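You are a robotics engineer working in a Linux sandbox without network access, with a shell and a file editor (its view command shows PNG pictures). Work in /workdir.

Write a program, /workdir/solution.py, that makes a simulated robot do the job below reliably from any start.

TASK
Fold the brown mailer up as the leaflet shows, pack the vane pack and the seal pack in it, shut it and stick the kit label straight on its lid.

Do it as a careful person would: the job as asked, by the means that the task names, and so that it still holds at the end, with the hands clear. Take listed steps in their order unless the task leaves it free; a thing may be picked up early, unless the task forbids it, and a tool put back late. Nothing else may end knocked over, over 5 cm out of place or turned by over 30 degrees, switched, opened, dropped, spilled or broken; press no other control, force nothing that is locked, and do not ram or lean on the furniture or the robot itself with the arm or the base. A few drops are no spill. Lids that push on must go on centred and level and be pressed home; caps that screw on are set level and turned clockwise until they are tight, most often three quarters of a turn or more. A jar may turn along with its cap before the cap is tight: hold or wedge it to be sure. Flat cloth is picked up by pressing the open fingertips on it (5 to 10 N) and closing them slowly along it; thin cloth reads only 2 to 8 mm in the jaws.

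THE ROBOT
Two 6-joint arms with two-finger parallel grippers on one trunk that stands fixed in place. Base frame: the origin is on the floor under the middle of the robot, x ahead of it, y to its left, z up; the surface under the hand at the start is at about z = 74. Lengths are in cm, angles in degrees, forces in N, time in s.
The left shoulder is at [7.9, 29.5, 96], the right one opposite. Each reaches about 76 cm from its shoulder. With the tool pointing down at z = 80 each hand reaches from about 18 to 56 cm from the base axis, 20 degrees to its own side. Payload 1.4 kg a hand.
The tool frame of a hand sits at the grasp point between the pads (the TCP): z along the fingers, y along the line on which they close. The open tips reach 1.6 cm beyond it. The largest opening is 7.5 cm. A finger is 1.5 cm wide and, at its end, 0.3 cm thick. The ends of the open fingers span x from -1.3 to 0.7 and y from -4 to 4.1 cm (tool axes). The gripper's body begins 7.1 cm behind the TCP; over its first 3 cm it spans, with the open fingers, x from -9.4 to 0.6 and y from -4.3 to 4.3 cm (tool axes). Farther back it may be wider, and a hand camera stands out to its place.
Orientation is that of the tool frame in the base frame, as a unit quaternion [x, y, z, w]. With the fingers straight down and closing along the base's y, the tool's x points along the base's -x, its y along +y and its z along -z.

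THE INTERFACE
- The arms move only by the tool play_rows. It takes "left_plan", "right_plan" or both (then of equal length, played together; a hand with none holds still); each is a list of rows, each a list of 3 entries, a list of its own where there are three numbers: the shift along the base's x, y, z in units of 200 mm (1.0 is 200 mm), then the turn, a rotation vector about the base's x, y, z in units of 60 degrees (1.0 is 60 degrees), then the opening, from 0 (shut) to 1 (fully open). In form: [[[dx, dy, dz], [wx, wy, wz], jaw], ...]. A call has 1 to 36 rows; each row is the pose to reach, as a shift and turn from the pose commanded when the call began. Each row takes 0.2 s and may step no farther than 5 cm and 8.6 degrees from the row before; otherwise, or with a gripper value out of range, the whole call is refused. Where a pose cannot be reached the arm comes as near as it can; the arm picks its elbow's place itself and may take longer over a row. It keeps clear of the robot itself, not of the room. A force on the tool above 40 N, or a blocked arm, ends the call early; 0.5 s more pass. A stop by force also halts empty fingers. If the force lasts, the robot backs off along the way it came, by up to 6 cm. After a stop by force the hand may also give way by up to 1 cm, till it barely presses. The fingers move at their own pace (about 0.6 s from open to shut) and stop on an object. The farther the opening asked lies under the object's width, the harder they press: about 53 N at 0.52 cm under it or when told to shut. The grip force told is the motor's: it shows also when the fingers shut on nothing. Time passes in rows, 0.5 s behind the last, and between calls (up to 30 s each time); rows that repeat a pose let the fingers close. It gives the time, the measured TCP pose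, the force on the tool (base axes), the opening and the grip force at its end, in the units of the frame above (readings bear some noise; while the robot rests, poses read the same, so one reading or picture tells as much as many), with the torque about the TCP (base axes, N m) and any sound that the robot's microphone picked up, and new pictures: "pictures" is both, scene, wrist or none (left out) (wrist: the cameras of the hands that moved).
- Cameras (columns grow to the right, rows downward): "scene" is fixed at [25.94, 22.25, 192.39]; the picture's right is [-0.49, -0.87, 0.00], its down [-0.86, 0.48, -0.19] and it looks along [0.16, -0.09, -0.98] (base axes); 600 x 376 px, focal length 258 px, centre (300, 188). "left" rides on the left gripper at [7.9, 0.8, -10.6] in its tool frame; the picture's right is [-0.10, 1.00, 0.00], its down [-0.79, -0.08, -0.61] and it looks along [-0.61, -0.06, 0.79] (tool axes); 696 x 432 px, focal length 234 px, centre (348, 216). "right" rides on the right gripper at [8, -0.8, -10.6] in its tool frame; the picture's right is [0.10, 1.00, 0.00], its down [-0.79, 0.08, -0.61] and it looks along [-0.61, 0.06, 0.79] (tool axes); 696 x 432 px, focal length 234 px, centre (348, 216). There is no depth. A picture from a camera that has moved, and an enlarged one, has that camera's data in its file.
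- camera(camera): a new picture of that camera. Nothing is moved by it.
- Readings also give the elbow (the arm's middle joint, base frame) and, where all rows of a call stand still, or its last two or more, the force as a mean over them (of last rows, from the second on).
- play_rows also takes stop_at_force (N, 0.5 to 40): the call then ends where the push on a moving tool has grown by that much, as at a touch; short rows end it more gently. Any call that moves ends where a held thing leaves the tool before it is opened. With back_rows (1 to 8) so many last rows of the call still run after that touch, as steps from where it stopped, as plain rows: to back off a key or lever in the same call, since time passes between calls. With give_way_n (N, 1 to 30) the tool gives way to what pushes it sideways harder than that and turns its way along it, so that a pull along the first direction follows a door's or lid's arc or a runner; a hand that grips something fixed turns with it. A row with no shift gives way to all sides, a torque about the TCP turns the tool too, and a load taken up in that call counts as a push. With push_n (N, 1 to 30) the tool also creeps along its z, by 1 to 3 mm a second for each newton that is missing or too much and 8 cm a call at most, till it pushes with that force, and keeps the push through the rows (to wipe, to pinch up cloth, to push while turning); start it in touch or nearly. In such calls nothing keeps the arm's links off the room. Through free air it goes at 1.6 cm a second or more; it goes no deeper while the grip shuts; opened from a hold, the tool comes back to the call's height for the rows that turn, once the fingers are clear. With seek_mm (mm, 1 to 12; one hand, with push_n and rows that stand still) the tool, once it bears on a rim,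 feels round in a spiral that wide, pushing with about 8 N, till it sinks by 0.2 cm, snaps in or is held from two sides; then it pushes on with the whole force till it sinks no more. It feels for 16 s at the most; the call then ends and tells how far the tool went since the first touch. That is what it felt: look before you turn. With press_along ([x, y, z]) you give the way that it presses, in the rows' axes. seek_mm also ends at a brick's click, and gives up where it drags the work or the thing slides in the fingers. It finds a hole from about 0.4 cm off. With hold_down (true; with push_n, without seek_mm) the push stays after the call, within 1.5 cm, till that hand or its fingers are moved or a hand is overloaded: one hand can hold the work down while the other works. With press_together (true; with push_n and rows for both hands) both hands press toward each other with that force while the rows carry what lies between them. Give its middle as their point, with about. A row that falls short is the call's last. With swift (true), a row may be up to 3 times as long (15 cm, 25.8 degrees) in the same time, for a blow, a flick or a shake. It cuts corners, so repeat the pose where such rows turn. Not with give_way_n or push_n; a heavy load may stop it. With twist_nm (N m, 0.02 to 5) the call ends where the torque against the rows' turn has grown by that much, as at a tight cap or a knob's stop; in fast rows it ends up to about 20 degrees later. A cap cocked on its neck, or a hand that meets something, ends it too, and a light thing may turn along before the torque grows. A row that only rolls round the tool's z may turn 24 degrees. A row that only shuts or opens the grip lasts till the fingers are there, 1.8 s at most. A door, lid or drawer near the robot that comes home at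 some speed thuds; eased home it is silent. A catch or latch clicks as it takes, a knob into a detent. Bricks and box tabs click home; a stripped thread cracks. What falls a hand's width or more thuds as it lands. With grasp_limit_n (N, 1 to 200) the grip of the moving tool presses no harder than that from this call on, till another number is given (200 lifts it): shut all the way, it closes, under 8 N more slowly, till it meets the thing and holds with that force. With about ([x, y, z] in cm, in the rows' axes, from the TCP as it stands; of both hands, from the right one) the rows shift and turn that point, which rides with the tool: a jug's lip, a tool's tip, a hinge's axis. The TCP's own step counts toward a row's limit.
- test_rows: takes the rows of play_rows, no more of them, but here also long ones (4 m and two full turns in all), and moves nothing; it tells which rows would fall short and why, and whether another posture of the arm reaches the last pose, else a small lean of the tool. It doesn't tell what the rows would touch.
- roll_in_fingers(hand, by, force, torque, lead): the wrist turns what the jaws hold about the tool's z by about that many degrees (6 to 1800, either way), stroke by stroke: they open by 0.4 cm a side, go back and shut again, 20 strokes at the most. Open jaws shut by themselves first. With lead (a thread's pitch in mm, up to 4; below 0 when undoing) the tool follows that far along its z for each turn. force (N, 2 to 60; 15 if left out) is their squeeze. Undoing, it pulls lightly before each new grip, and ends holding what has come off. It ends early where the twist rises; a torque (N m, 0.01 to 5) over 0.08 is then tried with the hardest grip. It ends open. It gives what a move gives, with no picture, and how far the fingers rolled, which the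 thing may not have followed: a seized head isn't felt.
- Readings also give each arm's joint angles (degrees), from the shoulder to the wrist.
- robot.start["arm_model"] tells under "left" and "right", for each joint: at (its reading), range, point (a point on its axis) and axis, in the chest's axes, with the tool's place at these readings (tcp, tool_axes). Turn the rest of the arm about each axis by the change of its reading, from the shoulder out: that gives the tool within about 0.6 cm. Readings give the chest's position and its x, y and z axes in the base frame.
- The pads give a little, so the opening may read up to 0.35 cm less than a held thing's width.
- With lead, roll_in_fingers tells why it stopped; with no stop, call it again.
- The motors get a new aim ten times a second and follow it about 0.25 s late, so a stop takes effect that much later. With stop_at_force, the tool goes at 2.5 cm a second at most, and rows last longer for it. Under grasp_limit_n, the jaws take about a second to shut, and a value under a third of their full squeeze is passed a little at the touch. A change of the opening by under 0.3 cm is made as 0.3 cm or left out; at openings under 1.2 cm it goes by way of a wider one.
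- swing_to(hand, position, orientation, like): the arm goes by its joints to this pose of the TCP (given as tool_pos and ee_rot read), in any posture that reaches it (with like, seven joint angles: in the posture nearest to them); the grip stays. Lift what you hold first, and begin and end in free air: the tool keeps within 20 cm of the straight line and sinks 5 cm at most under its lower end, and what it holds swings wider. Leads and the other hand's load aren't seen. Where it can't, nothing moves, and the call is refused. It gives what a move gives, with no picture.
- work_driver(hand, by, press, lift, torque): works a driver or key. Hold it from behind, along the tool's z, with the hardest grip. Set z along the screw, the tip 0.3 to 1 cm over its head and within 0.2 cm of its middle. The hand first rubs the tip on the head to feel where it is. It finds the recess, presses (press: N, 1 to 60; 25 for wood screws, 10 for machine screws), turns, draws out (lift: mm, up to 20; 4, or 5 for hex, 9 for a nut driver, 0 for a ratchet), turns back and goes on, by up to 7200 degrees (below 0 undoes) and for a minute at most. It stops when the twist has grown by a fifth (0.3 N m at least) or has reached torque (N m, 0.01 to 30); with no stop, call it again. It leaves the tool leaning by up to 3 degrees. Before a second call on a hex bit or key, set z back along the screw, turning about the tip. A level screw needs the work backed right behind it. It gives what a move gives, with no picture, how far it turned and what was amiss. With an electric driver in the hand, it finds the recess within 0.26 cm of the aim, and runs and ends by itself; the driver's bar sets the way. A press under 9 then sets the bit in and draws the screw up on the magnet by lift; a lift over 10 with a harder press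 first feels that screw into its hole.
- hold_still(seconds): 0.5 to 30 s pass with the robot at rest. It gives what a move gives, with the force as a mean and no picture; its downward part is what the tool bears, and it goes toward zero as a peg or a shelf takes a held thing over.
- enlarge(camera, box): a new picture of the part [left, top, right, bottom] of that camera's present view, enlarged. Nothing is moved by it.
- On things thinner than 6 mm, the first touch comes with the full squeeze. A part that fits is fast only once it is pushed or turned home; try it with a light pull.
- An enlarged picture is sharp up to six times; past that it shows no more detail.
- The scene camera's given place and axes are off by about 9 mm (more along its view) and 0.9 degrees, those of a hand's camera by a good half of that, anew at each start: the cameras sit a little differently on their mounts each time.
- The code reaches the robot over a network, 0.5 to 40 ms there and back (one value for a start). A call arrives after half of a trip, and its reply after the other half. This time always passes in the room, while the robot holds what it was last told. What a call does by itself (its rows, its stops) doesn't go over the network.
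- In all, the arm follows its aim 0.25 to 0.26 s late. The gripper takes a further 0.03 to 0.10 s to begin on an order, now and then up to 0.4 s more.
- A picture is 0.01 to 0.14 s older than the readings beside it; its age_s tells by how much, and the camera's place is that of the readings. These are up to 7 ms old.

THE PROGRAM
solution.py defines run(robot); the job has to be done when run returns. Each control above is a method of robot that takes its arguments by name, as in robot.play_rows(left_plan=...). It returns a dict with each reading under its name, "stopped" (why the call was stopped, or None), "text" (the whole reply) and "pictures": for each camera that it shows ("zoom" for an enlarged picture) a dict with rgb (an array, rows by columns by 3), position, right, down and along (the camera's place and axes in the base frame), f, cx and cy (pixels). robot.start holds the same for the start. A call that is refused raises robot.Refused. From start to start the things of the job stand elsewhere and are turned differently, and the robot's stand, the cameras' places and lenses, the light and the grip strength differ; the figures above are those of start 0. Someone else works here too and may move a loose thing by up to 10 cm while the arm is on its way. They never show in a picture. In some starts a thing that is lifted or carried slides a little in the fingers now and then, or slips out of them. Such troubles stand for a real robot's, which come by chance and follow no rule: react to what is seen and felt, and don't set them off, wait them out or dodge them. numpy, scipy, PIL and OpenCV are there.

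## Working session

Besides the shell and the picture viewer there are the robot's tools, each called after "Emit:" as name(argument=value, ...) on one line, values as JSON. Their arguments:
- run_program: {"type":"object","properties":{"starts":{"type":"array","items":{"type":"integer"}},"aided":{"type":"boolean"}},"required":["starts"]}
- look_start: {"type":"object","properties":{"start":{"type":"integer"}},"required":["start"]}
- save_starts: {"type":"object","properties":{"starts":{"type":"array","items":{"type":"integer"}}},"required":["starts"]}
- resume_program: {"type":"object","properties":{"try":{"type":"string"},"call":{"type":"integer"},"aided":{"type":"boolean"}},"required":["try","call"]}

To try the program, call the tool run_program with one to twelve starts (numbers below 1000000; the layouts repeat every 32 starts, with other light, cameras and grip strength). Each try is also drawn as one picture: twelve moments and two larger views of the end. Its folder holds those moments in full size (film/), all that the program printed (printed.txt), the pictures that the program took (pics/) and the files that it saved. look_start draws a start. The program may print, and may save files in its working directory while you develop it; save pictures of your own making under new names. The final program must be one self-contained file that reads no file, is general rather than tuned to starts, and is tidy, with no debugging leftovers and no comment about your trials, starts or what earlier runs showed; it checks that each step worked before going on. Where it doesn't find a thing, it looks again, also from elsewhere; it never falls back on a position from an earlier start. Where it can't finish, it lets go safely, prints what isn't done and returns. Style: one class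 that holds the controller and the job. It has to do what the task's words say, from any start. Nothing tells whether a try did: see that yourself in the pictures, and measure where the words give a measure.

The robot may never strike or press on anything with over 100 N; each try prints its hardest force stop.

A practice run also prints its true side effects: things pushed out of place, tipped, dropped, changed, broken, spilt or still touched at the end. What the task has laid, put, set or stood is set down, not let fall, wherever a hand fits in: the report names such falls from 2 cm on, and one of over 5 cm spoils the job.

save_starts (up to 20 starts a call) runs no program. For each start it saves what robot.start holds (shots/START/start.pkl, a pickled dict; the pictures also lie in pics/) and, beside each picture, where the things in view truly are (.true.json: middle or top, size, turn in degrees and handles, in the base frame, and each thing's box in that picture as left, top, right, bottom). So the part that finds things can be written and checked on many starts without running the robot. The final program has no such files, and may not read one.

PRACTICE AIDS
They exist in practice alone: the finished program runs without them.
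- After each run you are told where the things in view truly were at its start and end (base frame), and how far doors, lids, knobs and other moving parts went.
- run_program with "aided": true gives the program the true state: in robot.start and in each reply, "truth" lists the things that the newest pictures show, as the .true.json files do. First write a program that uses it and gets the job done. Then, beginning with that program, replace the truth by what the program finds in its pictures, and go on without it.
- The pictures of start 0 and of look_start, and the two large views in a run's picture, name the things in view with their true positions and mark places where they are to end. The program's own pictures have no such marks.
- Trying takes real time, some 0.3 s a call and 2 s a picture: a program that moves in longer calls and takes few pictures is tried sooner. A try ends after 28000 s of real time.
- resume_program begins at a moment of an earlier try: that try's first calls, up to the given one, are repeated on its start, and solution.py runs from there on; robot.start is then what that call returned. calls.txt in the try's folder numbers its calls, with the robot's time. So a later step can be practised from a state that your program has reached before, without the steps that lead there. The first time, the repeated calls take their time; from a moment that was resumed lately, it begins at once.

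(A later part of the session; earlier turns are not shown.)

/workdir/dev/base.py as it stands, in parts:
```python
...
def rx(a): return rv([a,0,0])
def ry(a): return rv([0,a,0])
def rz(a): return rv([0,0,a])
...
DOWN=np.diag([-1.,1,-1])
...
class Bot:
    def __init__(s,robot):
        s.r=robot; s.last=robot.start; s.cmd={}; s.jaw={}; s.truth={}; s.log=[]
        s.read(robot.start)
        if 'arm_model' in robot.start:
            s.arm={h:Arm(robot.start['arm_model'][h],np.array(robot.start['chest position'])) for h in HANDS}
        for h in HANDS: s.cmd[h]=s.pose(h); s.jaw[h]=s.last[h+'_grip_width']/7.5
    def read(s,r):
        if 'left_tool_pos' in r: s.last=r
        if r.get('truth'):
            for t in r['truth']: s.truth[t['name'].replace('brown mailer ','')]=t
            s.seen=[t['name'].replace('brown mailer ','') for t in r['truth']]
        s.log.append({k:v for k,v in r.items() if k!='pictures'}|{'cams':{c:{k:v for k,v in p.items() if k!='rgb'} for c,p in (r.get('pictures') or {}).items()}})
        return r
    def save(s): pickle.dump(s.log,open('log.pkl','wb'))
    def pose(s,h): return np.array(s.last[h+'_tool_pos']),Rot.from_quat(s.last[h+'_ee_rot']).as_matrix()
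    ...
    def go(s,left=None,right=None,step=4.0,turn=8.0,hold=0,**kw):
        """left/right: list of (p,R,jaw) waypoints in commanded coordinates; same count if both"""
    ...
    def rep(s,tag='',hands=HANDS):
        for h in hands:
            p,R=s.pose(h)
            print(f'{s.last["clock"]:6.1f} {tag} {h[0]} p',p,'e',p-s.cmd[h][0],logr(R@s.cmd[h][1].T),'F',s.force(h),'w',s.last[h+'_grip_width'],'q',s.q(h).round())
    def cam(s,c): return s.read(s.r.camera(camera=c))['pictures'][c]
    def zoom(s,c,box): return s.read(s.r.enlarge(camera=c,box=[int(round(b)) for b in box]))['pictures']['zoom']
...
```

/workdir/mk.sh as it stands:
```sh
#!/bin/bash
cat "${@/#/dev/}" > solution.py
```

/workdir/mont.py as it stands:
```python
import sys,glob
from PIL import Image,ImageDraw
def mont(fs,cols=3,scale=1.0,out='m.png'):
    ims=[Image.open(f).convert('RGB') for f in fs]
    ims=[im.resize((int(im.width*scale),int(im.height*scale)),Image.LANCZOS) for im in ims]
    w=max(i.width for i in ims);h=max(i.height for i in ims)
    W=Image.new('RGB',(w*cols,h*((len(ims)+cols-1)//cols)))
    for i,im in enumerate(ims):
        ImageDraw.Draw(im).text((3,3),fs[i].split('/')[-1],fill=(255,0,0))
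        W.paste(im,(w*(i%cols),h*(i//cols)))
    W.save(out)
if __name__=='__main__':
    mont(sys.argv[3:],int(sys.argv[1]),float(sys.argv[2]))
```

View /workdir/m.png

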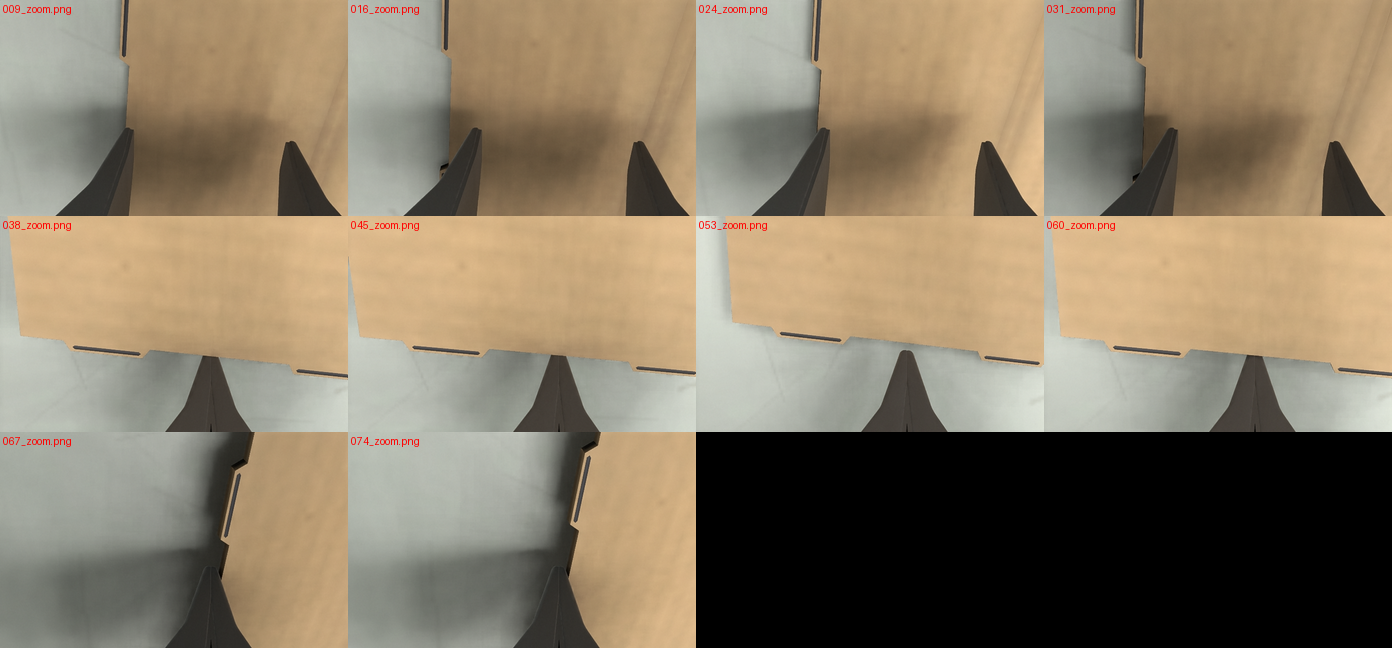

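```bash
cd /workdir && cat > dev/e4.py <<'E'
def run(robot):
    b=Bot(robot)
    m=b.truth['brown mailer']; c=np.array(m['centre']); c[2]=74; B=rz(m['yaw'])
    W=lambda x,y,z: c+B@[x,y,z]
    def T(p,R,y=0,x=0): return p-R@[x,y,1.6]
    RL=rx(-35)@DOWN
    b.go(left=(T(W(-6,4,2),RL),RL,0))
    b.go(left=(T(W(-6,4,-3),RL),RL,0),step=0.5)
    RR=ry(-15)@rz(90)@DOWN
    P=lambda y,z:(T(W(6,y,z),RR),RR,0)
    A=lambda r,a:P(-6.15-r*np.cos(np.radians(a)),0.15+r*np.sin(np.radians(a)))
    b.go(right=P(-14,2))
    b.go(right=P(-14,-0.6),step=.5)
    z0=(b.pose('right')[0]-P(-14,0)[0])[2]
    b.go(right=P(-11.2,z0-.25),step=0.5)
    b.rep(f'z0={z0:.2f}',['right'])
    b.go(right=[A(5,20),A(5,35)],step=0.3,pictures='wrist')
    fw=lambda:print('  fw',b.truth['front wall']['now'] if 'front wall' in b.seen else None,b.truth['right front ear']['now'],b.truth['brown mailer']['centre'],b.truth['brown mailer']['tilt'])
    b.rep('lift',['right']); fw()
    if b.truth['front wall']['now']<5: return
    b.go(right=[A(5,50)],step=0.3,pictures='wrist');b.rep('50',['right']); fw()
    b.go(right=[A(8,10)],step=1,pictures='wrist');b.rep('rel',['right']); fw()
    for a in (75,100,125,150):
        b.go(right=[A(4.5,15)]+[A(4.5,t) for t in np.arange(25,a+1,12.5)],step=1,pictures='wrist');b.rep(f'{a}',['right']); fw()
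        b.go(right=[A(4.5,t) for t in np.arange(a,24,-12.5)]+[A(7,10)],step=1,pictures='wrist'); fw()
        b.read(robot.hold_still(seconds=10)); b.cam('right'); fw()
    b.save()
E
./mk.sh base.py e4.py
```

```text
(no output)
```

Emit:
run_program(starts=[5], aided=true)

```text
start 5: the program ran to its end; ended at 15 s after 6 calls; force stops 0; side effects: sk box is still touched; picture: runs/010_start5/film.png
truly, at the start (base frame, cm): brown mailer middle [38.9, -1.4, 74.1], turned -93.0 degrees; vane pack middle [37.3, 35.7, 74.9], turned -81.0 degrees; brown mailer inside top [39.3, -1.4, 74.3], turned -93.0 degrees; seal pack middle [53.7, 22.4, 74.8], turned 74.0 degrees; kit label middle [55.7, -31.2, 81.5], turned -119.0 degrees; brown mailer right front ear middle [29.1, -13.2, 74.1], turned to -0.0 degrees (shut 90.0, open 0.0); brown mailer right outer wall middle [38.3, -14.4, 74.1], turned to 0.0 degrees (shut 90.0, open 0.0); brown mailer right wall top middle [38.2, -18.0, 74.1], turned to 0.0 degrees (shut 90.0, open 0.0); brown mailer front wall middle [29.6, -0.9, 74.1], turned to 0.0 degrees (shut 90.0, open 0.0); brown mailer right inner wall middle [38.0, -21.5, 74.1], turned to 0.0 degrees (shut 90.0, open 0.0); brown mailer right back ear middle [47.6, -14.0, 74.1], turned to 0.0 degrees (shut 90.0, open 0.0); brown mailer back wall middle [48.3, -1.8, 74.1], turned to -0.0 degrees (shut 90.0, open 0.0); brown mailer left front ear middle [30.2, 11.3, 74.1], turned to -0.0 degrees (shut 90.0, open 0.0); brown mailer left outer wall middle [39.5, 11.7, 74.1], turned to 0.0 degrees (shut 90.0, open 0.0); brown mailer right lid wing middle [57.1, -13.3, 74.1], turned to 0.0 degrees (shut 90.0, open 0.0); brown mailer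 lid middle [57.5, -2.2, 74.1], turned to -0.0 degrees (shut 90.0, open 0.0)
truly, at the end (base frame, cm): brown mailer middle [39.3, -2.3, 74.1], turned -92.0 degrees; vane pack middle [37.3, 35.7, 74.9], turned -81.0 degrees; brown mailer inside top [39.7, -2.3, 74.3], turned -92.0 degrees; seal pack middle [53.7, 22.4, 74.8], turned 74.0 degrees; kit label middle [55.7, -31.2, 81.5], turned -119.0 degrees; brown mailer front wall middle [29.9, -2.0, 74.2], turned to 0.0 degrees (shut 90.0, open 0.0); brown mailer left back ear middle [48.9, 9.7, 74.2], turned to 0.0 degrees (shut 90.0, open 0.0); brown mailer left outer wall middle [39.7, 10.8, 74.1], turned to 0.0 degrees (shut 90.0, open 0.0); brown mailer right front ear middle [29.7, -14.2, 74.2], turned to -0.0 degrees (shut 90.0, open 0.0); brown mailer back wall middle [48.7, -2.5, 74.1], turned to 0.0 degrees (shut 90.0, open 0.0); brown mailer left wall top middle [39.8, 14.4, 74.2], turned to -0.0 degrees (shut 90.0, open 0.0); brown mailer left inner wall middle [39.9, 18.0, 74.2], turned to -0.0 degrees (shut 90.0, open 0.0); brown mailer left front ear middle [30.4, 10.3, 74.2], turned to 0.0 degrees (shut 90.0, open 0.0); brown mailer left lid wing middle [58.4, 8.3, 74.2], turned to 0.0 degrees (shut 90.0, open 0.0); brown mailer right outer wall middle [38.9, -15.3, 74.2], turned to 0.0 degrees (shut 90.0, open 0.0); brown mailer lid middle [58.0, -2.8, 74.2], turned to -0.0 degrees (shut 90.0, open 0.0)
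truly, parts that move: brown mailer right front ear turns from 90 (shut) to 0 (open) degrees: -0 at the start, -0 to -0 on the way, -0 at the end; brown mailer right outer wall turns from 90 (shut) to 0 (open) degrees: 0 at the start, 0 to 0.1 on the way, 0 at the end; brown mailer right wall top turns from 90 (shut) to 0 (open) degrees: 0 at the start, 0 to 0 on the way, 0 at the end; brown mailer front wall turns from 90 (shut) to 0 (open) degrees: 0 at the start, 0 to 0 on the way, 0 at the end; brown mailer right inner wall turns from 90 (shut) to 0 (open) degrees: 0 at the start, 0 to 0 on the way, 0 at the end; brown mailer right back ear turns from 90 (shut) to 0 (open) degrees: 0 at the start, 0 to 0 on the way, 0 at the end; brown mailer back wall turns from 90 (shut) to 0 (open) degrees: -0 at the start, -0 to -0 on the way, 0 at the end; brown mailer left front ear turns from 90 (shut) to 0 (open) degrees: -0 at the start, -0 to -0 on the way, 0 at the end
```

```bash
cd /workdir && R=$(ls -d runs/* | tail -1); cat $R/out.txt; python3 mont.py 4 0.5 $(ls $R/pics/*right.png)
```

```text
  12.3 z0=-0.04 r p [26.11 -6.99 75.54] e [-0.88 -0.18  0.28] [ 0.09  1.93 -0.07] F [-3.8 -1.6  2.4] w 0.0 q [ 59.  30. 125.  18. 101. -31.]
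  15.4 lift r p [27.63 -6.81 78.29] e [-0.31  0.05 -0.27] [ 0.26  0.79 -0.13] F [ 0.9  4.3 -3.3] w 0.0 q [ 57.  26. 122.  23. 102. -33.]
  fw 0.0 -0.0 [39.3, -2.3, 74.1] 0
```

View /workdir/m.png

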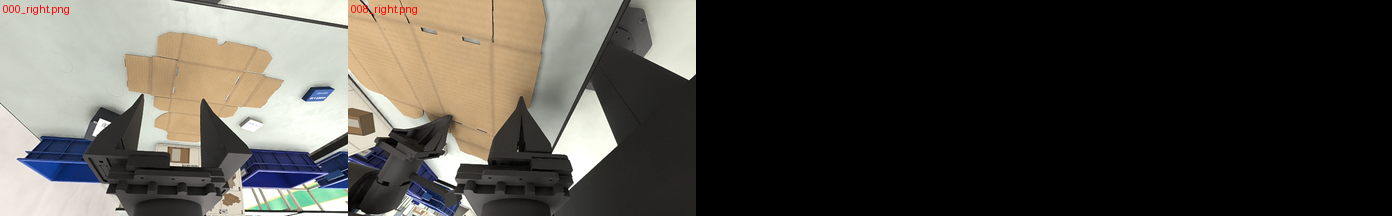

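```bash
cd /workdir && sed -i 's/RL=rx(-35)@DOWN/RL=rx(-20)@DOWN/; s/RR=ry(-15)@rz(90)@DOWN/RR=ry(-8)@rz(135)@DOWN/; s/T(W(6,y,z),RR)/T(W(6,y,z),RR,0,0.5)/; s/P(-11.2,z0-.25)/P(-11.0,z0-.25)/; s/A(5,20),A(5,35)/A(4.8,20),A(4.8,35)/' dev/e4.py && ./mk.sh base.py e4.py
```

```text
(no output)
```

Emit:
run_program(starts=[5], aided=true)

```text
start 5: the program ran to its end; ended at 17 s after 6 calls; force stops 0; side effects: sk box is still touched; picture: runs/011_start5/film.png
truly, at the start (base frame, cm): brown mailer middle [38.9, -1.4, 74.1], turned -93.0 degrees; vane pack middle [37.3, 35.7, 74.9], turned -81.0 degrees; brown mailer inside top [39.3, -1.4, 74.3], turned -93.0 degrees; seal pack middle [53.7, 22.4, 74.8], turned 74.0 degrees; kit label middle [55.7, -31.2, 81.5], turned -119.0 degrees; brown mailer right front ear middle [29.1, -13.2, 74.1], turned to -0.0 degrees (shut 90.0, open 0.0); brown mailer right outer wall middle [38.3, -14.4, 74.1], turned to 0.0 degrees (shut 90.0, open 0.0); brown mailer right wall top middle [38.2, -18.0, 74.1], turned to 0.0 degrees (shut 90.0, open 0.0); brown mailer front wall middle [29.6, -0.9, 74.1], turned to 0.0 degrees (shut 90.0, open 0.0); brown mailer right inner wall middle [38.0, -21.5, 74.1], turned to 0.0 degrees (shut 90.0, open 0.0); brown mailer right back ear middle [47.6, -14.0, 74.1], turned to 0.0 degrees (shut 90.0, open 0.0); brown mailer back wall middle [48.3, -1.8, 74.1], turned to -0.0 degrees (shut 90.0, open 0.0); brown mailer left front ear middle [30.2, 11.3, 74.1], turned to -0.0 degrees (shut 90.0, open 0.0); brown mailer left outer wall middle [39.5, 11.7, 74.1], turned to 0.0 degrees (shut 90.0, open 0.0); brown mailer right lid wing middle [57.1, -13.3,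 74.1], turned to 0.0 degrees (shut 90.0, open 0.0); brown mailer lid middle [57.5, -2.2, 74.1], turned to -0.0 degrees (shut 90.0, open 0.0)
truly, at the end (base frame, cm): brown mailer middle [38.9, -1.4, 74.1], turned -93.0 degrees; vane pack middle [37.3, 35.7, 74.9], turned -81.0 degrees; brown mailer inside top [39.3, -1.4, 74.3], turned -93.0 degrees; seal pack middle [53.7, 22.4, 74.8], turned 74.0 degrees; kit label middle [55.7, -31.2, 81.5], turned -119.0 degrees; brown mailer left back ear middle [48.8, 10.4, 74.1], turned to 0.0 degrees (shut 90.0, open 0.0); brown mailer left outer wall middle [39.5, 11.7, 74.1], turned to 0.0 degrees (shut 90.0, open 0.0); brown mailer back wall middle [48.3, -1.8, 74.1], turned to 0.0 degrees (shut 90.0, open 0.0); brown mailer left wall top middle [39.7, 15.3, 74.2], turned to -0.0 degrees (shut 90.0, open 0.0); brown mailer front wall middle [29.6, -1.0, 74.2], turned to -0.0 degrees (shut 90.0, open 0.0); brown mailer right front ear middle [29.1, -13.2, 74.2], turned to -0.0 degrees (shut 90.0, open 0.0); brown mailer left inner wall middle [39.9, 18.8, 74.2], turned to -0.0 degrees (shut 90.0, open 0.0); brown mailer left front ear middle [30.2, 11.3, 74.2], turned to 0.0 degrees (shut 90.0, open 0.0); brown mailer left lid wing middle [58.1, 8.9, 74.1], turned to 0.0 degrees (shut 90.0, open 0.0); brown mailer right outer wall middle [38.3, -14.5, 74.2], turned to -0.0 degrees (shut 90.0, open 0.0); brown mailer lid middle [57.6, -2.2, 74.2], turned to -0.0 degrees (shut 90.0, open 0.0)
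truly, parts that move: brown mailer right front ear turns from 90 (shut) to 0 (open) degrees: -0 at the start, -0 to -0 on the way, -0 at the end; brown mailer right outer wall turns from 90 (shut) to 0 (open) degrees: 0 at the start, 0 to 0 on the way, -0 at the end; brown mailer right wall top turns from 90 (shut) to 0 (open) degrees: 0 at the start, 0 to 0 on the way, 0 at the end; brown mailer front wall turns from 90 (shut) to 0 (open) degrees: 0 at the start, 0 to 0 on the way, -0 at the end; brown mailer right inner wall turns from 90 (shut) to 0 (open) degrees: 0 at the start, 0 to 0 on the way, 0 at the end; brown mailer right back ear turns from 90 (shut) to 0 (open) degrees: 0 at the start, 0 to 0 on the way, -0 at the end; brown mailer back wall turns from 90 (shut) to 0 (open) degrees: -0 at the start, -0 to -0 on the way, 0 at the end; brown mailer left front ear turns from 90 (shut) to 0 (open) degrees: -0 at the start, -0 to -0 on the way, 0 at the end
```

```bash
cd /workdir && R=$(ls -d runs/* | tail -1); cat $R/out.txt; python3 mont.py 4 0.5 $(ls $R/pics/*right.png)
```

```text
  14.4 z0=4.41 r p [27.81 -7.44 84.61] e [ 0.78 -0.98  4.91] [  1.05   0.54 -17.79] F [-1.3  0.1 -1.6] w 0.0 q [ 57.  18. 117.  42.  97. -61.]
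  17.5 lift r p [28.66 -7.43 83.25] e [ 0.71 -0.92  4.81] [  0.74   0.67 -17.91] F [-0.7  0.1 -1.7] w 0.0 q [ 55.  21. 116.  40.  97. -62.]
  fw -0.0 -0.0 [38.9, -1.4, 74.1] 0
```

View /workdir/m.png

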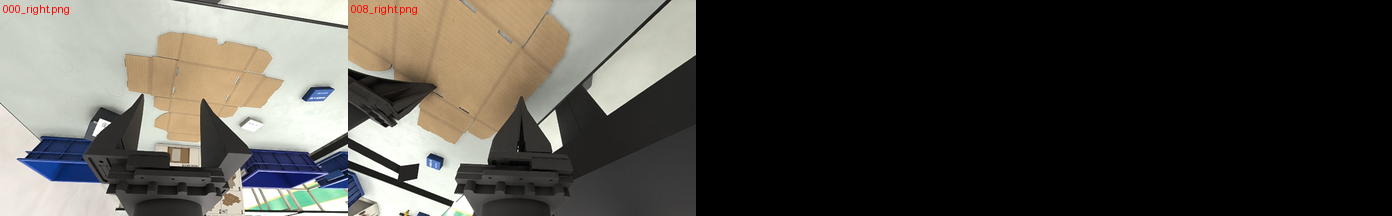

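```bash
cd /workdir && python3 - <<'E'
s=open('dev/base.py').read()
s=s.replace("""        if 'left_tool_pos' in r: s.last=r
""","""        if 'left_tool_pos' in r: s.last=r
        for l in r['text'].split('\\n'):
            if not l.startswith(('clock','left_','right_','chest','left joints allow','right joints allow','taken','truth')) and 'it has an f' not in l and l.strip(): print('   >>',l[:400])
""")
s=s.replace("s.r=robot;","global BOT; BOT=s; s.r=robot;")
open('dev/base.py','w').write(s)
open('dev/wrap.py','w').write('''
_run=run
def run(robot):
    try: _run(robot)
    except Exception:
        import traceback; print(traceback.format_exc())
    finally: BOT.save()
''')
E
cat > mk.sh <<'E'
#!/bin/bash
cat "${@/#/dev/}" dev/wrap.py > solution.py
E
./mk.sh base.py e4.py
```

```text
(no output)
```

Emit:
run_program(starts=[5], aided=true)

```text
start 5: the program ran to its end; ended at 17 s after 6 calls; force stops 0; side effects: sk box is still touched; picture: runs/012_start5/film.png
truly, at the start (base frame, cm): brown mailer middle [38.9, -1.4, 74.1], turned -93.0 degrees; vane pack middle [37.3, 35.7, 74.9], turned -81.0 degrees; brown mailer inside top [39.3, -1.4, 74.3], turned -93.0 degrees; seal pack middle [53.7, 22.4, 74.8], turned 74.0 degrees; kit label middle [55.7, -31.2, 81.5], turned -119.0 degrees; brown mailer right front ear middle [29.1, -13.2, 74.1], turned to -0.0 degrees (shut 90.0, open 0.0); brown mailer right outer wall middle [38.3, -14.4, 74.1], turned to 0.0 degrees (shut 90.0, open 0.0); brown mailer right wall top middle [38.2, -18.0, 74.1], turned to 0.0 degrees (shut 90.0, open 0.0); brown mailer front wall middle [29.6, -0.9, 74.1], turned to 0.0 degrees (shut 90.0, open 0.0); brown mailer right inner wall middle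 [38.0, -21.5, 74.1], turned to 0.0 degrees (shut 90.0, open 0.0); brown mailer right back ear middle [47.6, -14.0, 74.1], turned to 0.0 degrees (shut 90.0, open 0.0); brown mailer back wall middle [48.3, -1.8, 74.1], turned to -0.0 degrees (shut 90.0, open 0.0); brown mailer left front ear middle [30.2, 11.3, 74.1], turned to -0.0 degrees (shut 90.0, open 0.0); brown mailer left outer wall middle [39.5, 11.7, 74.1], turned to 0.0 degrees (shut 90.0, open 0.0); brown mailer right lid wing middle [57.1, -13.3, 74.1], turned to 0.0 degrees (shut 90.0, open 0.0); brown mailer lid middle [57.5, -2.2, 74.1], turned to -0.0 degrees (shut 90.0, open 0.0)
truly, at the end (base frame, cm): brown mailer middle [38.9, -1.4, 74.1], turned -93.0 degrees; vane pack middle [37.3, 35.7, 74.9], turned -81.0 degrees; brown mailer inside top [39.3, -1.4, 74.3], turned -93.0 degrees; seal pack middle [53.7, 22.4, 74.8], turned 74.0 degrees; kit label middle [55.7, -31.2, 81.5], turned -119.0 degrees; brown mailer left back ear middle [48.8, 10.4, 74.1], turned to 0.0 degrees (shut 90.0, open 0.0); brown mailer left outer wall middle [39.5, 11.7, 74.1], turned to 0.0 degrees (shut 90.0, open 0.0); brown mailer back wall middle [48.3, -1.8, 74.1], turned to 0.0 degrees (shut 90.0, open 0.0); brown mailer left wall top middle [39.7, 15.3, 74.2], turned to -0.0 degrees (shut 90.0, open 0.0); brown mailer front wall middle [29.6, -1.0, 74.2], turned to -0.0 degrees (shut 90.0, open 0.0); brown mailer right front ear middle [29.1, -13.2, 74.2], turned to -0.0 degrees (shut 90.0, open 0.0); brown mailer left inner wall middle [39.9, 18.8, 74.2], turned to -0.0 degrees (shut 90.0, open 0.0); brown mailer left front ear middle [30.2, 11.2, 74.2], turned to 0.0 degrees (shut 90.0, open 0.0); brown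 mailer left lid wing middle [58.1, 8.9, 74.1], turned to 0.0 degrees (shut 90.0, open 0.0); brown mailer right outer wall middle [38.3, -14.5, 74.2], turned to -0.0 degrees (shut 90.0, open 0.0); brown mailer lid middle [57.6, -2.3, 74.2], turned to -0.0 degrees (shut 90.0, open 0.0)
truly, parts that move: brown mailer right front ear turns from 90 (shut) to 0 (open) degrees: -0 at the start, -0 to -0 on the way, -0 at the end; brown mailer right outer wall turns from 90 (shut) to 0 (open) degrees: 0 at the start, 0 to 0 on the way, -0 at the end; brown mailer right wall top turns from 90 (shut) to 0 (open) degrees: 0 at the start, 0 to 0 on the way, 0 at the end; brown mailer front wall turns from 90 (shut) to 0 (open) degrees: 0 at the start, 0 to 0 on the way, -0 at the end; brown mailer right inner wall turns from 90 (shut) to 0 (open) degrees: 0 at the start, 0 to 0 on the way, 0 at the end; brown mailer right back ear turns from 90 (shut) to 0 (open) degrees: 0 at the start, 0 to 0 on the way, -0 at the end; brown mailer back wall turns from 90 (shut) to 0 (open) degrees: -0 at the start, -0 to -0 on the way, 0 at the end; brown mailer left front ear turns from 90 (shut) to 0 (open) degrees: -0 at the start, -0 to -0 on the way, 0 at the end
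```

```bash
cd /workdir && R=$(ls -d runs/* | tail -1); cat $R/out.txt; ls $R/film; python3 mont.py 2 1 $R/film/11*
```

```text
   >> right hand out of reach, approached as far as the arm can: row 16 (row 16: the arm would meet the robot's body; short by 1.6 cm and 10.0 degrees)
   >> right hand out of reach, approached as far as the arm can: row 1 (row 1: the arm would meet the robot's body; short by 0.4 cm and 0.0 degrees)
  13.8 z0=4.48 r p [27.83 -7.38 84.63] e [ 0.8  -0.92  4.86] [  1.11   0.64 -18.14] F [-1.  -0.4 -2.5] w 0.0 q [ 56.  18. 116.  43.  97. -60.]
  17.2 lift r p [28.66 -7.52 83.25] e [ 0.71 -1.01  4.81] [  0.96   0.58 -18.15] F [-1.  -2.4 -1.1] w 0.0 q [ 55.  20. 117.  40.  97. -62.]
  fw -0.0 -0.0 [38.9, -1.4, 74.1] 0
00_0s.png
01_0s.png
02_6s.png
03_6s.png
04_6s.png
05_11s.png
06_11s.png
07_17s.png
08_17s.png
09_17s.png
10_17s.png
11_17s.png
```

View /workdir/m.png

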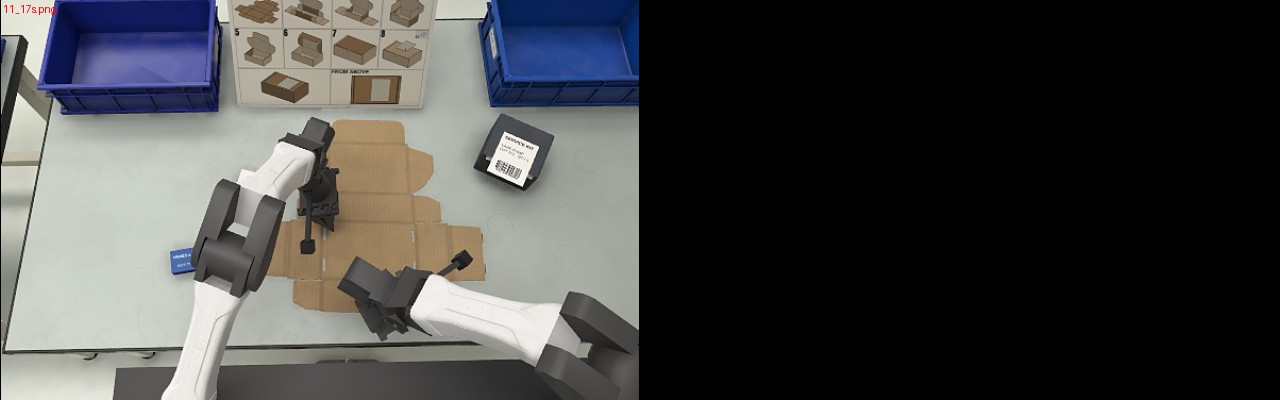

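```bash
cd /workdir && sed -i 's/RR=ry(-8)@rz(135)@DOWN/RR=rx(5)@rz(-60)@DOWN/; s/T(W(6,y,z),RR,0,0.5)/T(W(-6,y,z),RR,0,0.5)/; s/W(-6,4,/W(-3,5,/g; s/RL=rx(-20)@DOWN/RL=rx(-25)@DOWN/' dev/e4.py && ./mk.sh base.py e4.py
```

```text
(no output)
```

Emit:
run_program(starts=[9], aided=true)

```text
start 9: the program ran to its end; ended at 15 s after 6 calls; force stops 0; side effects: sk box is still touched; picture: runs/013_start9/film.png
truly, at the start (base frame, cm): brown mailer middle [45.4, 6.8, 74.1], turned -4.0 degrees; vane pack middle [38.3, 47.9, 74.9], turned -159.0 degrees; brown mailer inside top [45.5, 7.2, 74.3], turned -4.0 degrees; seal pack middle [53.5, 42.7, 74.8], turned 60.0 degrees; kit label middle [63.0, -16.5, 81.5], turned -86.0 degrees; brown mailer left front ear middle [32.5, -1.5, 74.1], turned to -0.0 degrees (shut 90.0, open 0.0); brown mailer left wall top middle [28.8, 8.1, 74.1], turned to 0.0 degrees (shut 90.0, open 0.0); brown mailer left inner wall middle [25.3, 8.3, 74.1], turned to -0.0 degrees (shut 90.0, open 0.0); brown mailer left outer wall middle [32.4, 7.8, 74.1], turned to -0.0 degrees (shut 90.0, open 0.0); brown mailer front wall middle [44.7, -2.5, 74.1], turned to 0.0 degrees (shut 90.0, open 0.0); brown mailer left back ear middle [33.9, 17.0, 74.1], turned to 0.0 degrees (shut 90.0, open 0.0); brown mailer back wall middle [46.1, 16.2, 74.1], turned to -0.0 degrees (shut 90.0, open 0.0); brown mailer left lid wing middle [35.7, 26.3, 74.1], turned to 0.0 degrees (shut 90.0, open 0.0); brown mailer right front ear middle [57.0, -3.3, 74.1], turned to -0.0 degrees (shut 90.0, open 0.0); brown mailer right outer wall middle [58.5, 5.9, 74.1], turned to 0.0 degrees (shut 90.0, open 0.0); brown mailer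 tuck flap middle [47.5, 34.3, 74.1], turned to -0.0 degrees (shut 90.0, open 0.0)
truly, at the end (base frame, cm): brown mailer middle [45.4, 6.8, 74.1], turned -4.0 degrees; vane pack middle [38.3, 47.9, 74.9], turned -159.0 degrees; brown mailer inside top [45.5, 7.2, 74.3], turned -4.0 degrees; seal pack middle [53.5, 42.7, 74.8], turned 60.0 degrees; kit label middle [63.0, -16.5, 81.5], turned -86.0 degrees; brown mailer back wall middle [46.1, 16.2, 74.1], turned to 0.0 degrees (shut 90.0, open 0.0); brown mailer front wall middle [44.8, -2.6, 74.2], turned to 0.8 degrees (shut 90.0, open 0.0); brown mailer left front ear middle [32.5, -1.6, 74.2], turned to 0.0 degrees (shut 90.0, open 0.0); brown mailer left back ear middle [33.9, 16.9, 74.2], turned to 0.0 degrees (shut 90.0, open 0.0); brown mailer left outer wall middle [32.4, 7.7, 74.2], turned to 0.0 degrees (shut 90.0, open 0.0); brown mailer lid middle [46.8, 25.4, 74.2], turned to -0.0 degrees (shut 90.0, open 0.0); brown mailer left lid wing middle [35.7, 26.3, 74.2], turned to 0.0 degrees (shut 90.0, open 0.0); brown mailer left wall top middle [28.8, 8.0, 74.2], turned to -0.0 degrees (shut 90.0, open 0.0); brown mailer right back ear middle [58.3, 15.1, 74.2], turned to 0.0 degrees (shut 90.0, open 0.0); brown mailer right outer wall middle [58.5, 5.8, 74.2], turned to 0.0 degrees (shut 90.0, open 0.0); brown mailer right front ear middle [57.0, -3.4, 74.2], turned to -0.0 degrees (shut 90.0, open 0.0)
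truly, parts that move: brown mailer left front ear turns from 90 (shut) to 0 (open) degrees: -0 at the start, -0 to -0 on the way, 0 at the end; brown mailer left wall top turns from 90 (shut) to 0 (open) degrees: 0 at the start, 0 to 0 on the way, -0 at the end; brown mailer left inner wall turns from 90 (shut) to 0 (open) degrees: -0 at the start, -0 to -0 on the way, -0 at the end; brown mailer left outer wall turns from 90 (shut) to 0 (open) degrees: -0 at the start, -0 to -0 on the way, 0 at the end; brown mailer front wall turns from 90 (shut) to 0 (open) degrees: 0 at the start, 0 to 0.8 on the way, 0.8 at the end; brown mailer left back ear turns from 90 (shut) to 0 (open) degrees: 0 at the start, 0 to 0 on the way, 0 at the end; brown mailer back wall turns from 90 (shut) to 0 (open) degrees: -0 at the start, -0 to -0 on the way, 0 at the end; brown mailer left lid wing turns from 90 (shut) to 0 (open) degrees: 0 at the start, 0 to 0 on the way, 0 at the end
```

```bash
cd /workdir && R=$(ls -d runs/* | tail -1); cat $R/out.txt; python3 mont.py 4 0.5 $(ls $R/pics/*right.png) $R/film/11*
```

```text
  11.9 z0=-0.20 r p [38.86 -6.22 75.41] e [-0.04 -1.89  0.3 ] [-3.16  0.68 -0.48] F [-1.6 -6.4  4.3] w 0.0 q [29. 44. 98. 38. 88. 89.]
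  15.0 lift r p [39.03 -3.68 77.91] e [ 0.07 -0.27 -0.55] [-1.11 -0.14  0.09] F [ 0.  -1.3 -2.8] w 0.0 q [31. 42. 94. 41. 87. 91.]
  fw 0.8 -0.0 [45.4, 6.8, 74.1] 0
```

View /workdir/m.png

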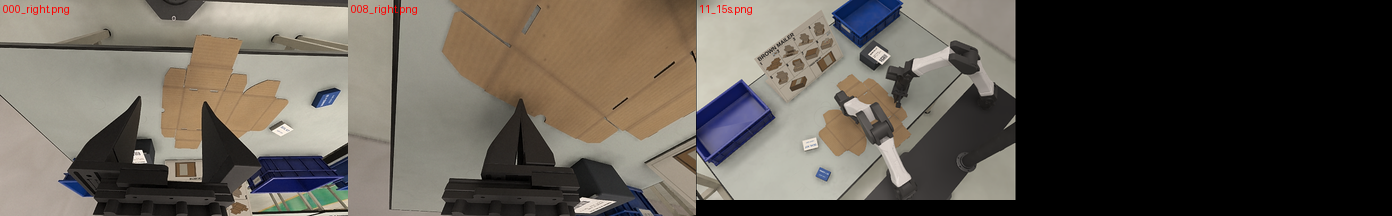

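```bash
cd /workdir && cat > dev/e4.py <<'E'
def run(robot):
    b=Bot(robot)
    m=b.truth['brown mailer']; c=np.array(m['centre']); c[2]=74; B=rz(m['yaw'])
    W=lambda x,y,z: c+B@[x,y,z]
    def T(p,R,y=0,x=0): return p-R@[x,y,1.6]
    RL=rx(-20)@DOWN
    b.go(left=(T(W(-3,4,2),RL),RL,0))
    b.go(left=(T(W(-3,4,-4),RL),RL,0),step=0.5)
    fw=lambda:print('  fw',b.truth['front wall']['now'] if 'front wall' in b.seen else None,b.truth['brown mailer']['centre'],b.truth['brown mailer']['tilt'])
    for tilt,d in ((8,2.0),(15,3.0)):
        RR=rx(tilt)@rz(-65)@DOWN
        P=lambda y,z:(T(W(-6,y,z),RR,0,0.5),RR,0)
        b.go(right=P(-14,2))
        b.go(right=P(-14,-0.8),step=.5)
        z0=(b.pose('right')[0]-P(-14,0)[0])[2]
        b.go(right=P(-12.6+d,z0-.25),step=0.5)
        b.rep(f'z0={z0:.2f}',['right'])
        for z in np.arange(0.5,2.6,0.3):
            b.go(right=P(-12.6+d,z0+z))
            b.zoom('right',[290,130,406,202])
            b.rep(f'{z:.1f}',['right']); fw()
        b.go(right=P(-14,4))
E
./mk.sh base.py e4.py
```

```text
(no output)
```

Emit:
run_program(starts=[9], aided=true)

```text
start 9: the program ran to its end; ended at 31 s after 42 calls; force stops 0; side effects: sk box is still touched; picture: runs/014_start9/film.png
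truly, at the start (base frame, cm): brown mailer middle [45.4, 6.8, 74.1], turned -4.0 degrees; vane pack middle [38.3, 47.9, 74.9], turned -159.0 degrees; brown mailer inside top [45.5, 7.2, 74.3], turned -4.0 degrees; seal pack middle [53.5, 42.7, 74.8], turned 60.0 degrees; kit label middle [63.0, -16.5, 81.5], turned -86.0 degrees; brown mailer left front ear middle [32.5, -1.5, 74.1], turned to -0.0 degrees (shut 90.0, open 0.0); brown mailer left wall top middle [28.8, 8.1, 74.1], turned to 0.0 degrees (shut 90.0, open 0.0); brown mailer left inner wall middle [25.3, 8.3, 74.1], turned to -0.0 degrees (shut 90.0, open 0.0); brown mailer left outer wall middle [32.4, 7.8, 74.1], turned to -0.0 degrees (shut 90.0, open 0.0); brown mailer front wall middle [44.7, -2.5, 74.1], turned to 0.0 degrees (shut 90.0, open 0.0); brown mailer left back ear middle [33.9, 17.0, 74.1], turned to 0.0 degrees (shut 90.0, open 0.0); brown mailer back wall middle [46.1, 16.2, 74.1], turned to -0.0 degrees (shut 90.0, open 0.0); brown mailer left lid wing middle [35.7, 26.3, 74.1], turned to 0.0 degrees (shut 90.0, open 0.0); brown mailer right front ear middle [57.0, -3.3, 74.1], turned to -0.0 degrees (shut 90.0, open 0.0); brown mailer right outer wall middle [58.5, 5.9, 74.1], turned to 0.0 degrees (shut 90.0, open 0.0); brown mailer tuck flap middle [47.5, 34.3, 74.1], turned to -0.0 degrees (shut 90.0, open 0.0)
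truly, at the end (base frame, cm): brown mailer middle [45.5, 6.8, 74.1], turned -4.0 degrees; vane pack middle [38.3, 47.9, 74.9], turned -159.0 degrees; brown mailer inside top [45.5, 7.2, 74.3], turned -4.0 degrees; seal pack middle [53.5, 42.7, 74.8], turned 60.0 degrees; kit label middle [63.0, -16.5, 81.5], turned -86.0 degrees; brown mailer back wall middle [46.1, 16.2, 74.1], turned to 0.0 degrees (shut 90.0, open 0.0); brown mailer front wall middle [44.8, -2.6, 74.2], turned to -0.0 degrees (shut 90.0, open 0.0); brown mailer left front ear middle [32.6, -1.6, 74.2], turned to 0.0 degrees (shut 90.0, open 0.0); brown mailer left back ear middle [33.9, 16.9, 74.2], turned to 0.0 degrees (shut 90.0, open 0.0); brown mailer left outer wall middle [32.4, 7.7, 74.2], turned to 0.0 degrees (shut 90.0, open 0.0); brown mailer lid middle [46.8, 25.4, 74.2], turned to -0.0 degrees (shut 90.0, open 0.0); brown mailer left wall top middle [28.8, 8.0, 74.2], turned to -0.0 degrees (shut 90.0, open 0.0); brown mailer right back ear middle [58.3, 15.1, 74.2], turned to 0.0 degrees (shut 90.0, open 0.0); brown mailer left lid wing middle [35.7, 26.3, 74.2], turned to 0.0 degrees (shut 90.0, open 0.0); brown mailer right outer wall middle [58.5, 5.8, 74.2], turned to 0.0 degrees (shut 90.0, open 0.0); brown mailer left inner wall middle [25.3, 8.3, 74.2], turned to -0.0 degrees (shut 90.0, open 0.0)
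truly, parts that move: brown mailer left front ear turns from 90 (shut) to 0 (open) degrees: -0 at the start, -0 to -0 on the way, 0 at the end; brown mailer left wall top turns from 90 (shut) to 0 (open) degrees: 0 at the start, 0 to 0 on the way, -0 at the end; brown mailer left inner wall turns from 90 (shut) to 0 (open) degrees: -0 at the start, -0 to -0 on the way, -0 at the end; brown mailer left outer wall turns from 90 (shut) to 0 (open) degrees: -0 at the start, -0 to -0 on the way, 0 at the end; brown mailer front wall turns from 90 (shut) to 0 (open) degrees: 0 at the start, 0 to 0.1 on the way, -0 at the end; brown mailer left back ear turns from 90 (shut) to 0 (open) degrees: 0 at the start, 0 to 0 on the way, 0 at the end; brown mailer back wall turns from 90 (shut) to 0 (open) degrees: -0 at the start, -0 to -0 on the way, 0 at the end; brown mailer left lid wing turns from 90 (shut) to 0 (open) degrees: 0 at the start, 0 to 0 on the way, 0 at the end
```

```bash
cd /workdir && R=$(ls -d runs/* | tail -1); cat $R/out.txt; python3 mont.py 7 0.35 $(ls $R/pics/*zoom.png)
```

```text
  12.5 z0=-0.17 r p [38.72 -6.18 75.39] e [-0.17 -2.15  0.29] [-3.57  1.04 -0.75] F [-3.7 -8.1  5.4] w 0.0 q [ 28.  43. 101.  35.  86.  94.]
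  13.2 0.5 r p [38.65 -6.19 75.46] e [-0.24 -2.16 -0.39] [-3.7   1.25 -0.64] F [ 2.5 -4.6  0.2] w 0.0 q [ 28.  43. 101.  35.  86.  94.]
  fw -0.0 [45.4, 6.8, 74.1] 0
  13.9 0.8 r p [38.47 -6.16 75.47] e [-0.42 -2.13 -0.68] [-3.83  1.46 -0.47] F [-0.7 -5.   0. ] w 0.0 q [ 28.  43. 101.  36.  86.  94.]
  fw -0.0 [45.4, 6.8, 74.1] 0
  14.7 1.1 r p [38.19 -6.17 75.46] e [-0.7  -2.14 -0.99] [-4.19  1.96 -0.43] F [-4.  -6.2  0.2] w 0.0 q [ 28.  43. 101.  36.  86.  94.]
  fw -0.0 [45.4, 6.8, 74.1] 0
  15.4 1.4 r p [38.2  -6.17 75.54] e [-0.69 -2.14 -1.21] [-4.19  1.96 -0.43] F [ 0.6 -4.7 -1.8] w 0.0 q [ 28.  43. 101.  36.  86.  94.]
  fw -0.0 [45.4, 6.8, 74.1] 0
  16.2 1.7 r p [38.24 -4.96 76.42] e [-0.65 -0.93 -0.63] [-1.96  1.56  0.47] F [ 0.6 -1.2  0.3] w 0.0 q [ 29.  42. 100.  36.  84.  94.]
  fw 0.1 [45.4, 6.8, 74.1] 0
  17.0 2.0 r p [38.67 -4.5  76.8 ] e [-0.22 -0.47 -0.55] [-1.33  0.63  0.24] F [ 0.6 -0.1 -1.3] w 0.0 q [ 29.  42. 100.  36.  84.  94.]
  fw 0.1 [45.4, 6.8, 74.1] 0
  17.7 2.3 r p [38.85 -4.42 77.1 ] e [-0.04 -0.39 -0.55] [-0.97  0.12  0.3 ] F [ 0.6 -0.6 -1.3] w 0.0 q [ 29.  41. 100.  36.  84.  94.]
  fw 0.1 [45.4, 6.8, 74.1] 0
  18.5 2.6 r p [38.89 -4.38 77.41] e [ 0.   -0.35 -0.54] [-0.97  0.14  0.15] F [ 0.4 -0.5 -1. ] w 0.0 q [ 29.  41. 100.  36.  84.  94.]
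  fw 0.1 [45.4, 6.8, 74.1] 0
  24.0 z0=-0.14 r p [38.67 -6.05 75.44] e [-0.29 -2.84  0.4 ] [-4.58  1.58 -1.35] F [ -3.6 -11.8   8.7] w 0.0 q [ 26.  42. 104.  30.  80.  93.]
  24.8 0.5 r p [38.5  -4.14 75.87] e [-0.46 -0.93  0.08] [-1.79  0.4   0.3 ] F [-2.1 -1.6  1.7] w 0.0 q [ 28.  42. 104.  28.  78.  93.]
  fw -0.0 [45.4, 6.8, 74.1] 0
  25.5 0.8 r p [38.89 -3.76 76.1 ] e [-0.07 -0.55  0.01] [-0.97 -0.24  0.15] F [-1.7 -2.1  1.6] w 0.0 q [ 28.  42. 104.  27.  78.  93.]
  fw -0.0 [45.4, 6.8, 74.1] 0
  26.3 1.1 r p [38.96 -3.65 76.15] e [ 0.   -0.44 -0.24] [-0.87 -0.28 -0.01] F [-1.1 -0.9  0.4] w 0.0 q [ 28.  42. 104.  27.  78.  94.]
  fw -0.0 [45.4, 6.8, 74.1] 0
  27.0 1.4 r p [38.92 -3.66 76.18] e [-0.04 -0.45 -0.51] [-0.91 -0.12  0.01] F [-0.7 -0.9 -0.9] w 0.0 q [ 28.  42. 104.  27.  78.  94.]
  fw -0.0 [45.4, 6.8, 74.1] 0
  27.8 1.7 r p [38.97 -3.65 76.55] e [ 0.01 -0.44 -0.44] [-0.92 -0.11 -0.09] F [-0.1 -0.1 -4. ] w 0.0 q [ 28.  42. 104.  28.  78.  94.]
  fw -0.0 [45.4, 6.8, 74.1] 0
  28.6 2.0 r p [39.01 -3.6  76.79] e [ 0.05 -0.39 -0.5 ] [-0.87 -0.28 -0.01] F [ 0.  -0.7 -0.3] w 0.0 q [ 28.  41. 103.  28.  78.  94.]
  fw -0.0 [45.4, 6.8, 74.1] 0
  29.3 2.3 r p [39.05 -3.59 77.12] e [ 0.09 -0.38 -0.47] [-0.78 -0.34 -0.02] F [ 1.3 -0.3 -1.4] w 0.0 q [ 28.  41. 103.  29.  78.  94.]
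  fw -0.0 [45.4, 6.8, 74.1] 0
  30.1 2.6 r p [38.97 -3.62 77.38] e [ 0.01 -0.41 -0.51] [-0.92 -0.11 -0.09] F [ 1.   0.5 -2.3] w 0.0 q [ 28.  40. 103.  30.  78.  94.]
  fw -0.0 [45.4, 6.8, 74.1] 0
```

View /workdir/m.png

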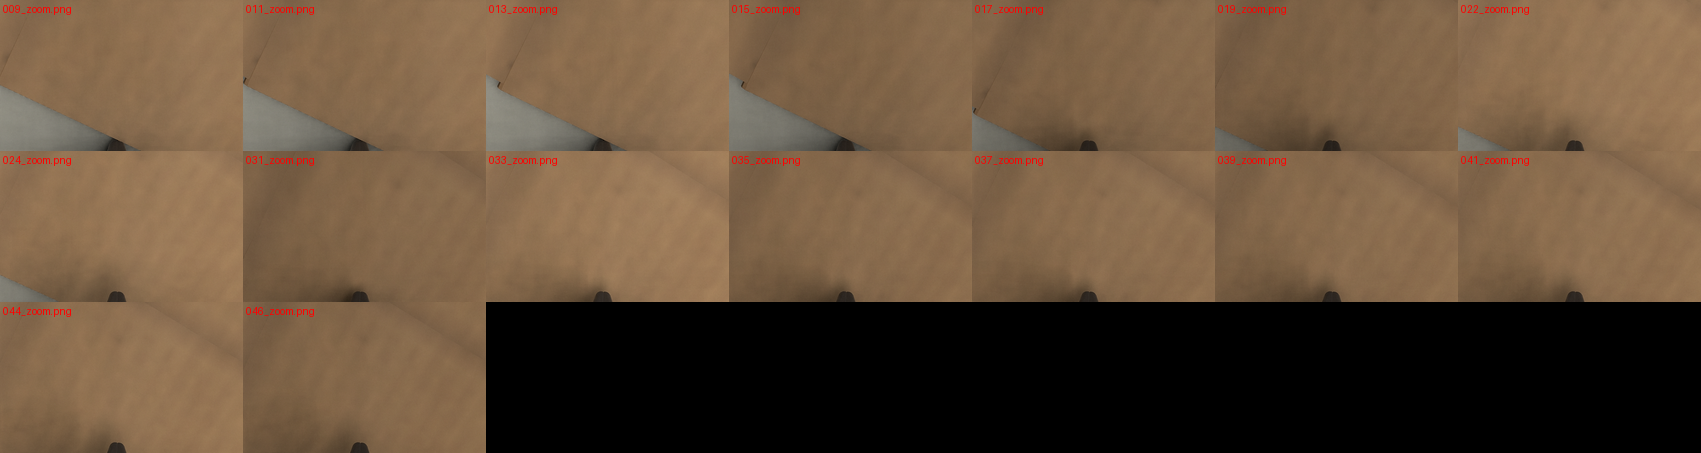

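```bash
cd /workdir && cat > dev/e4.py <<'E'
def run(robot):
    b=Bot(robot)
    m=b.truth['brown mailer']; c=np.array(m['centre']); c[2]=74; B=rz(m['yaw'])
    W=lambda x,y,z: c+B@[x,y,z]
    def T(p,R,y=0,x=0): return p-R@[x,y,1.6]
    RL=rx(-25)@DOWN
    b.go(left=(T(W(-1,5.5,2),RL),RL,0))
    b.go(left=(T(W(-1,5.5,-4),RL),RL,0),step=0.5)
    fw=lambda:print('  fw',b.truth['front wall']['now'] if 'front wall' in b.seen else None,b.truth['brown mailer']['centre'],b.truth['brown mailer']['tilt'])
    for yaw,tilt,d in ((0,3,1.8),(0,-5,1.8),(-65,0,1.8),(-65,-7,1.8),(-65,-14,1.8)):
        RR=rx(tilt)@rz(yaw)@DOWN
        P=lambda y,z:(T(W(-6,y,z),RR,0,0.5),RR,0)
        b.go(right=P(-14,2))
        b.go(right=P(-14,-0.8),step=.5)
        z0=(b.pose('right')[0]-P(-14,0)[0])[2]
        b.go(right=P(-12.8+d,z0-.25),step=0.5)
        b.rep(f'{yaw} {tilt} z0={z0:.2f}',['right'])
        for z in (1.4,2.0):
            b.go(right=P(-12.8+d,z0+z),step=.5)
            b.zoom('right',[290,160,406,232])
            b.rep(f'{z:.1f}',['right']); fw()
        b.go(right=P(-14,3),pictures='wrist');fw()
        if b.truth['front wall']['now']>0.3:
            b.go(right=[P(-11.5,3),P(-11.5,1)]); b.go(right=P(-11.5,-1),step=.5);b.go(right=P(-11.5,2),pictures='wrist'); fw()
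E
./mk.sh base.py e4.py
```

```text
(no output)
```

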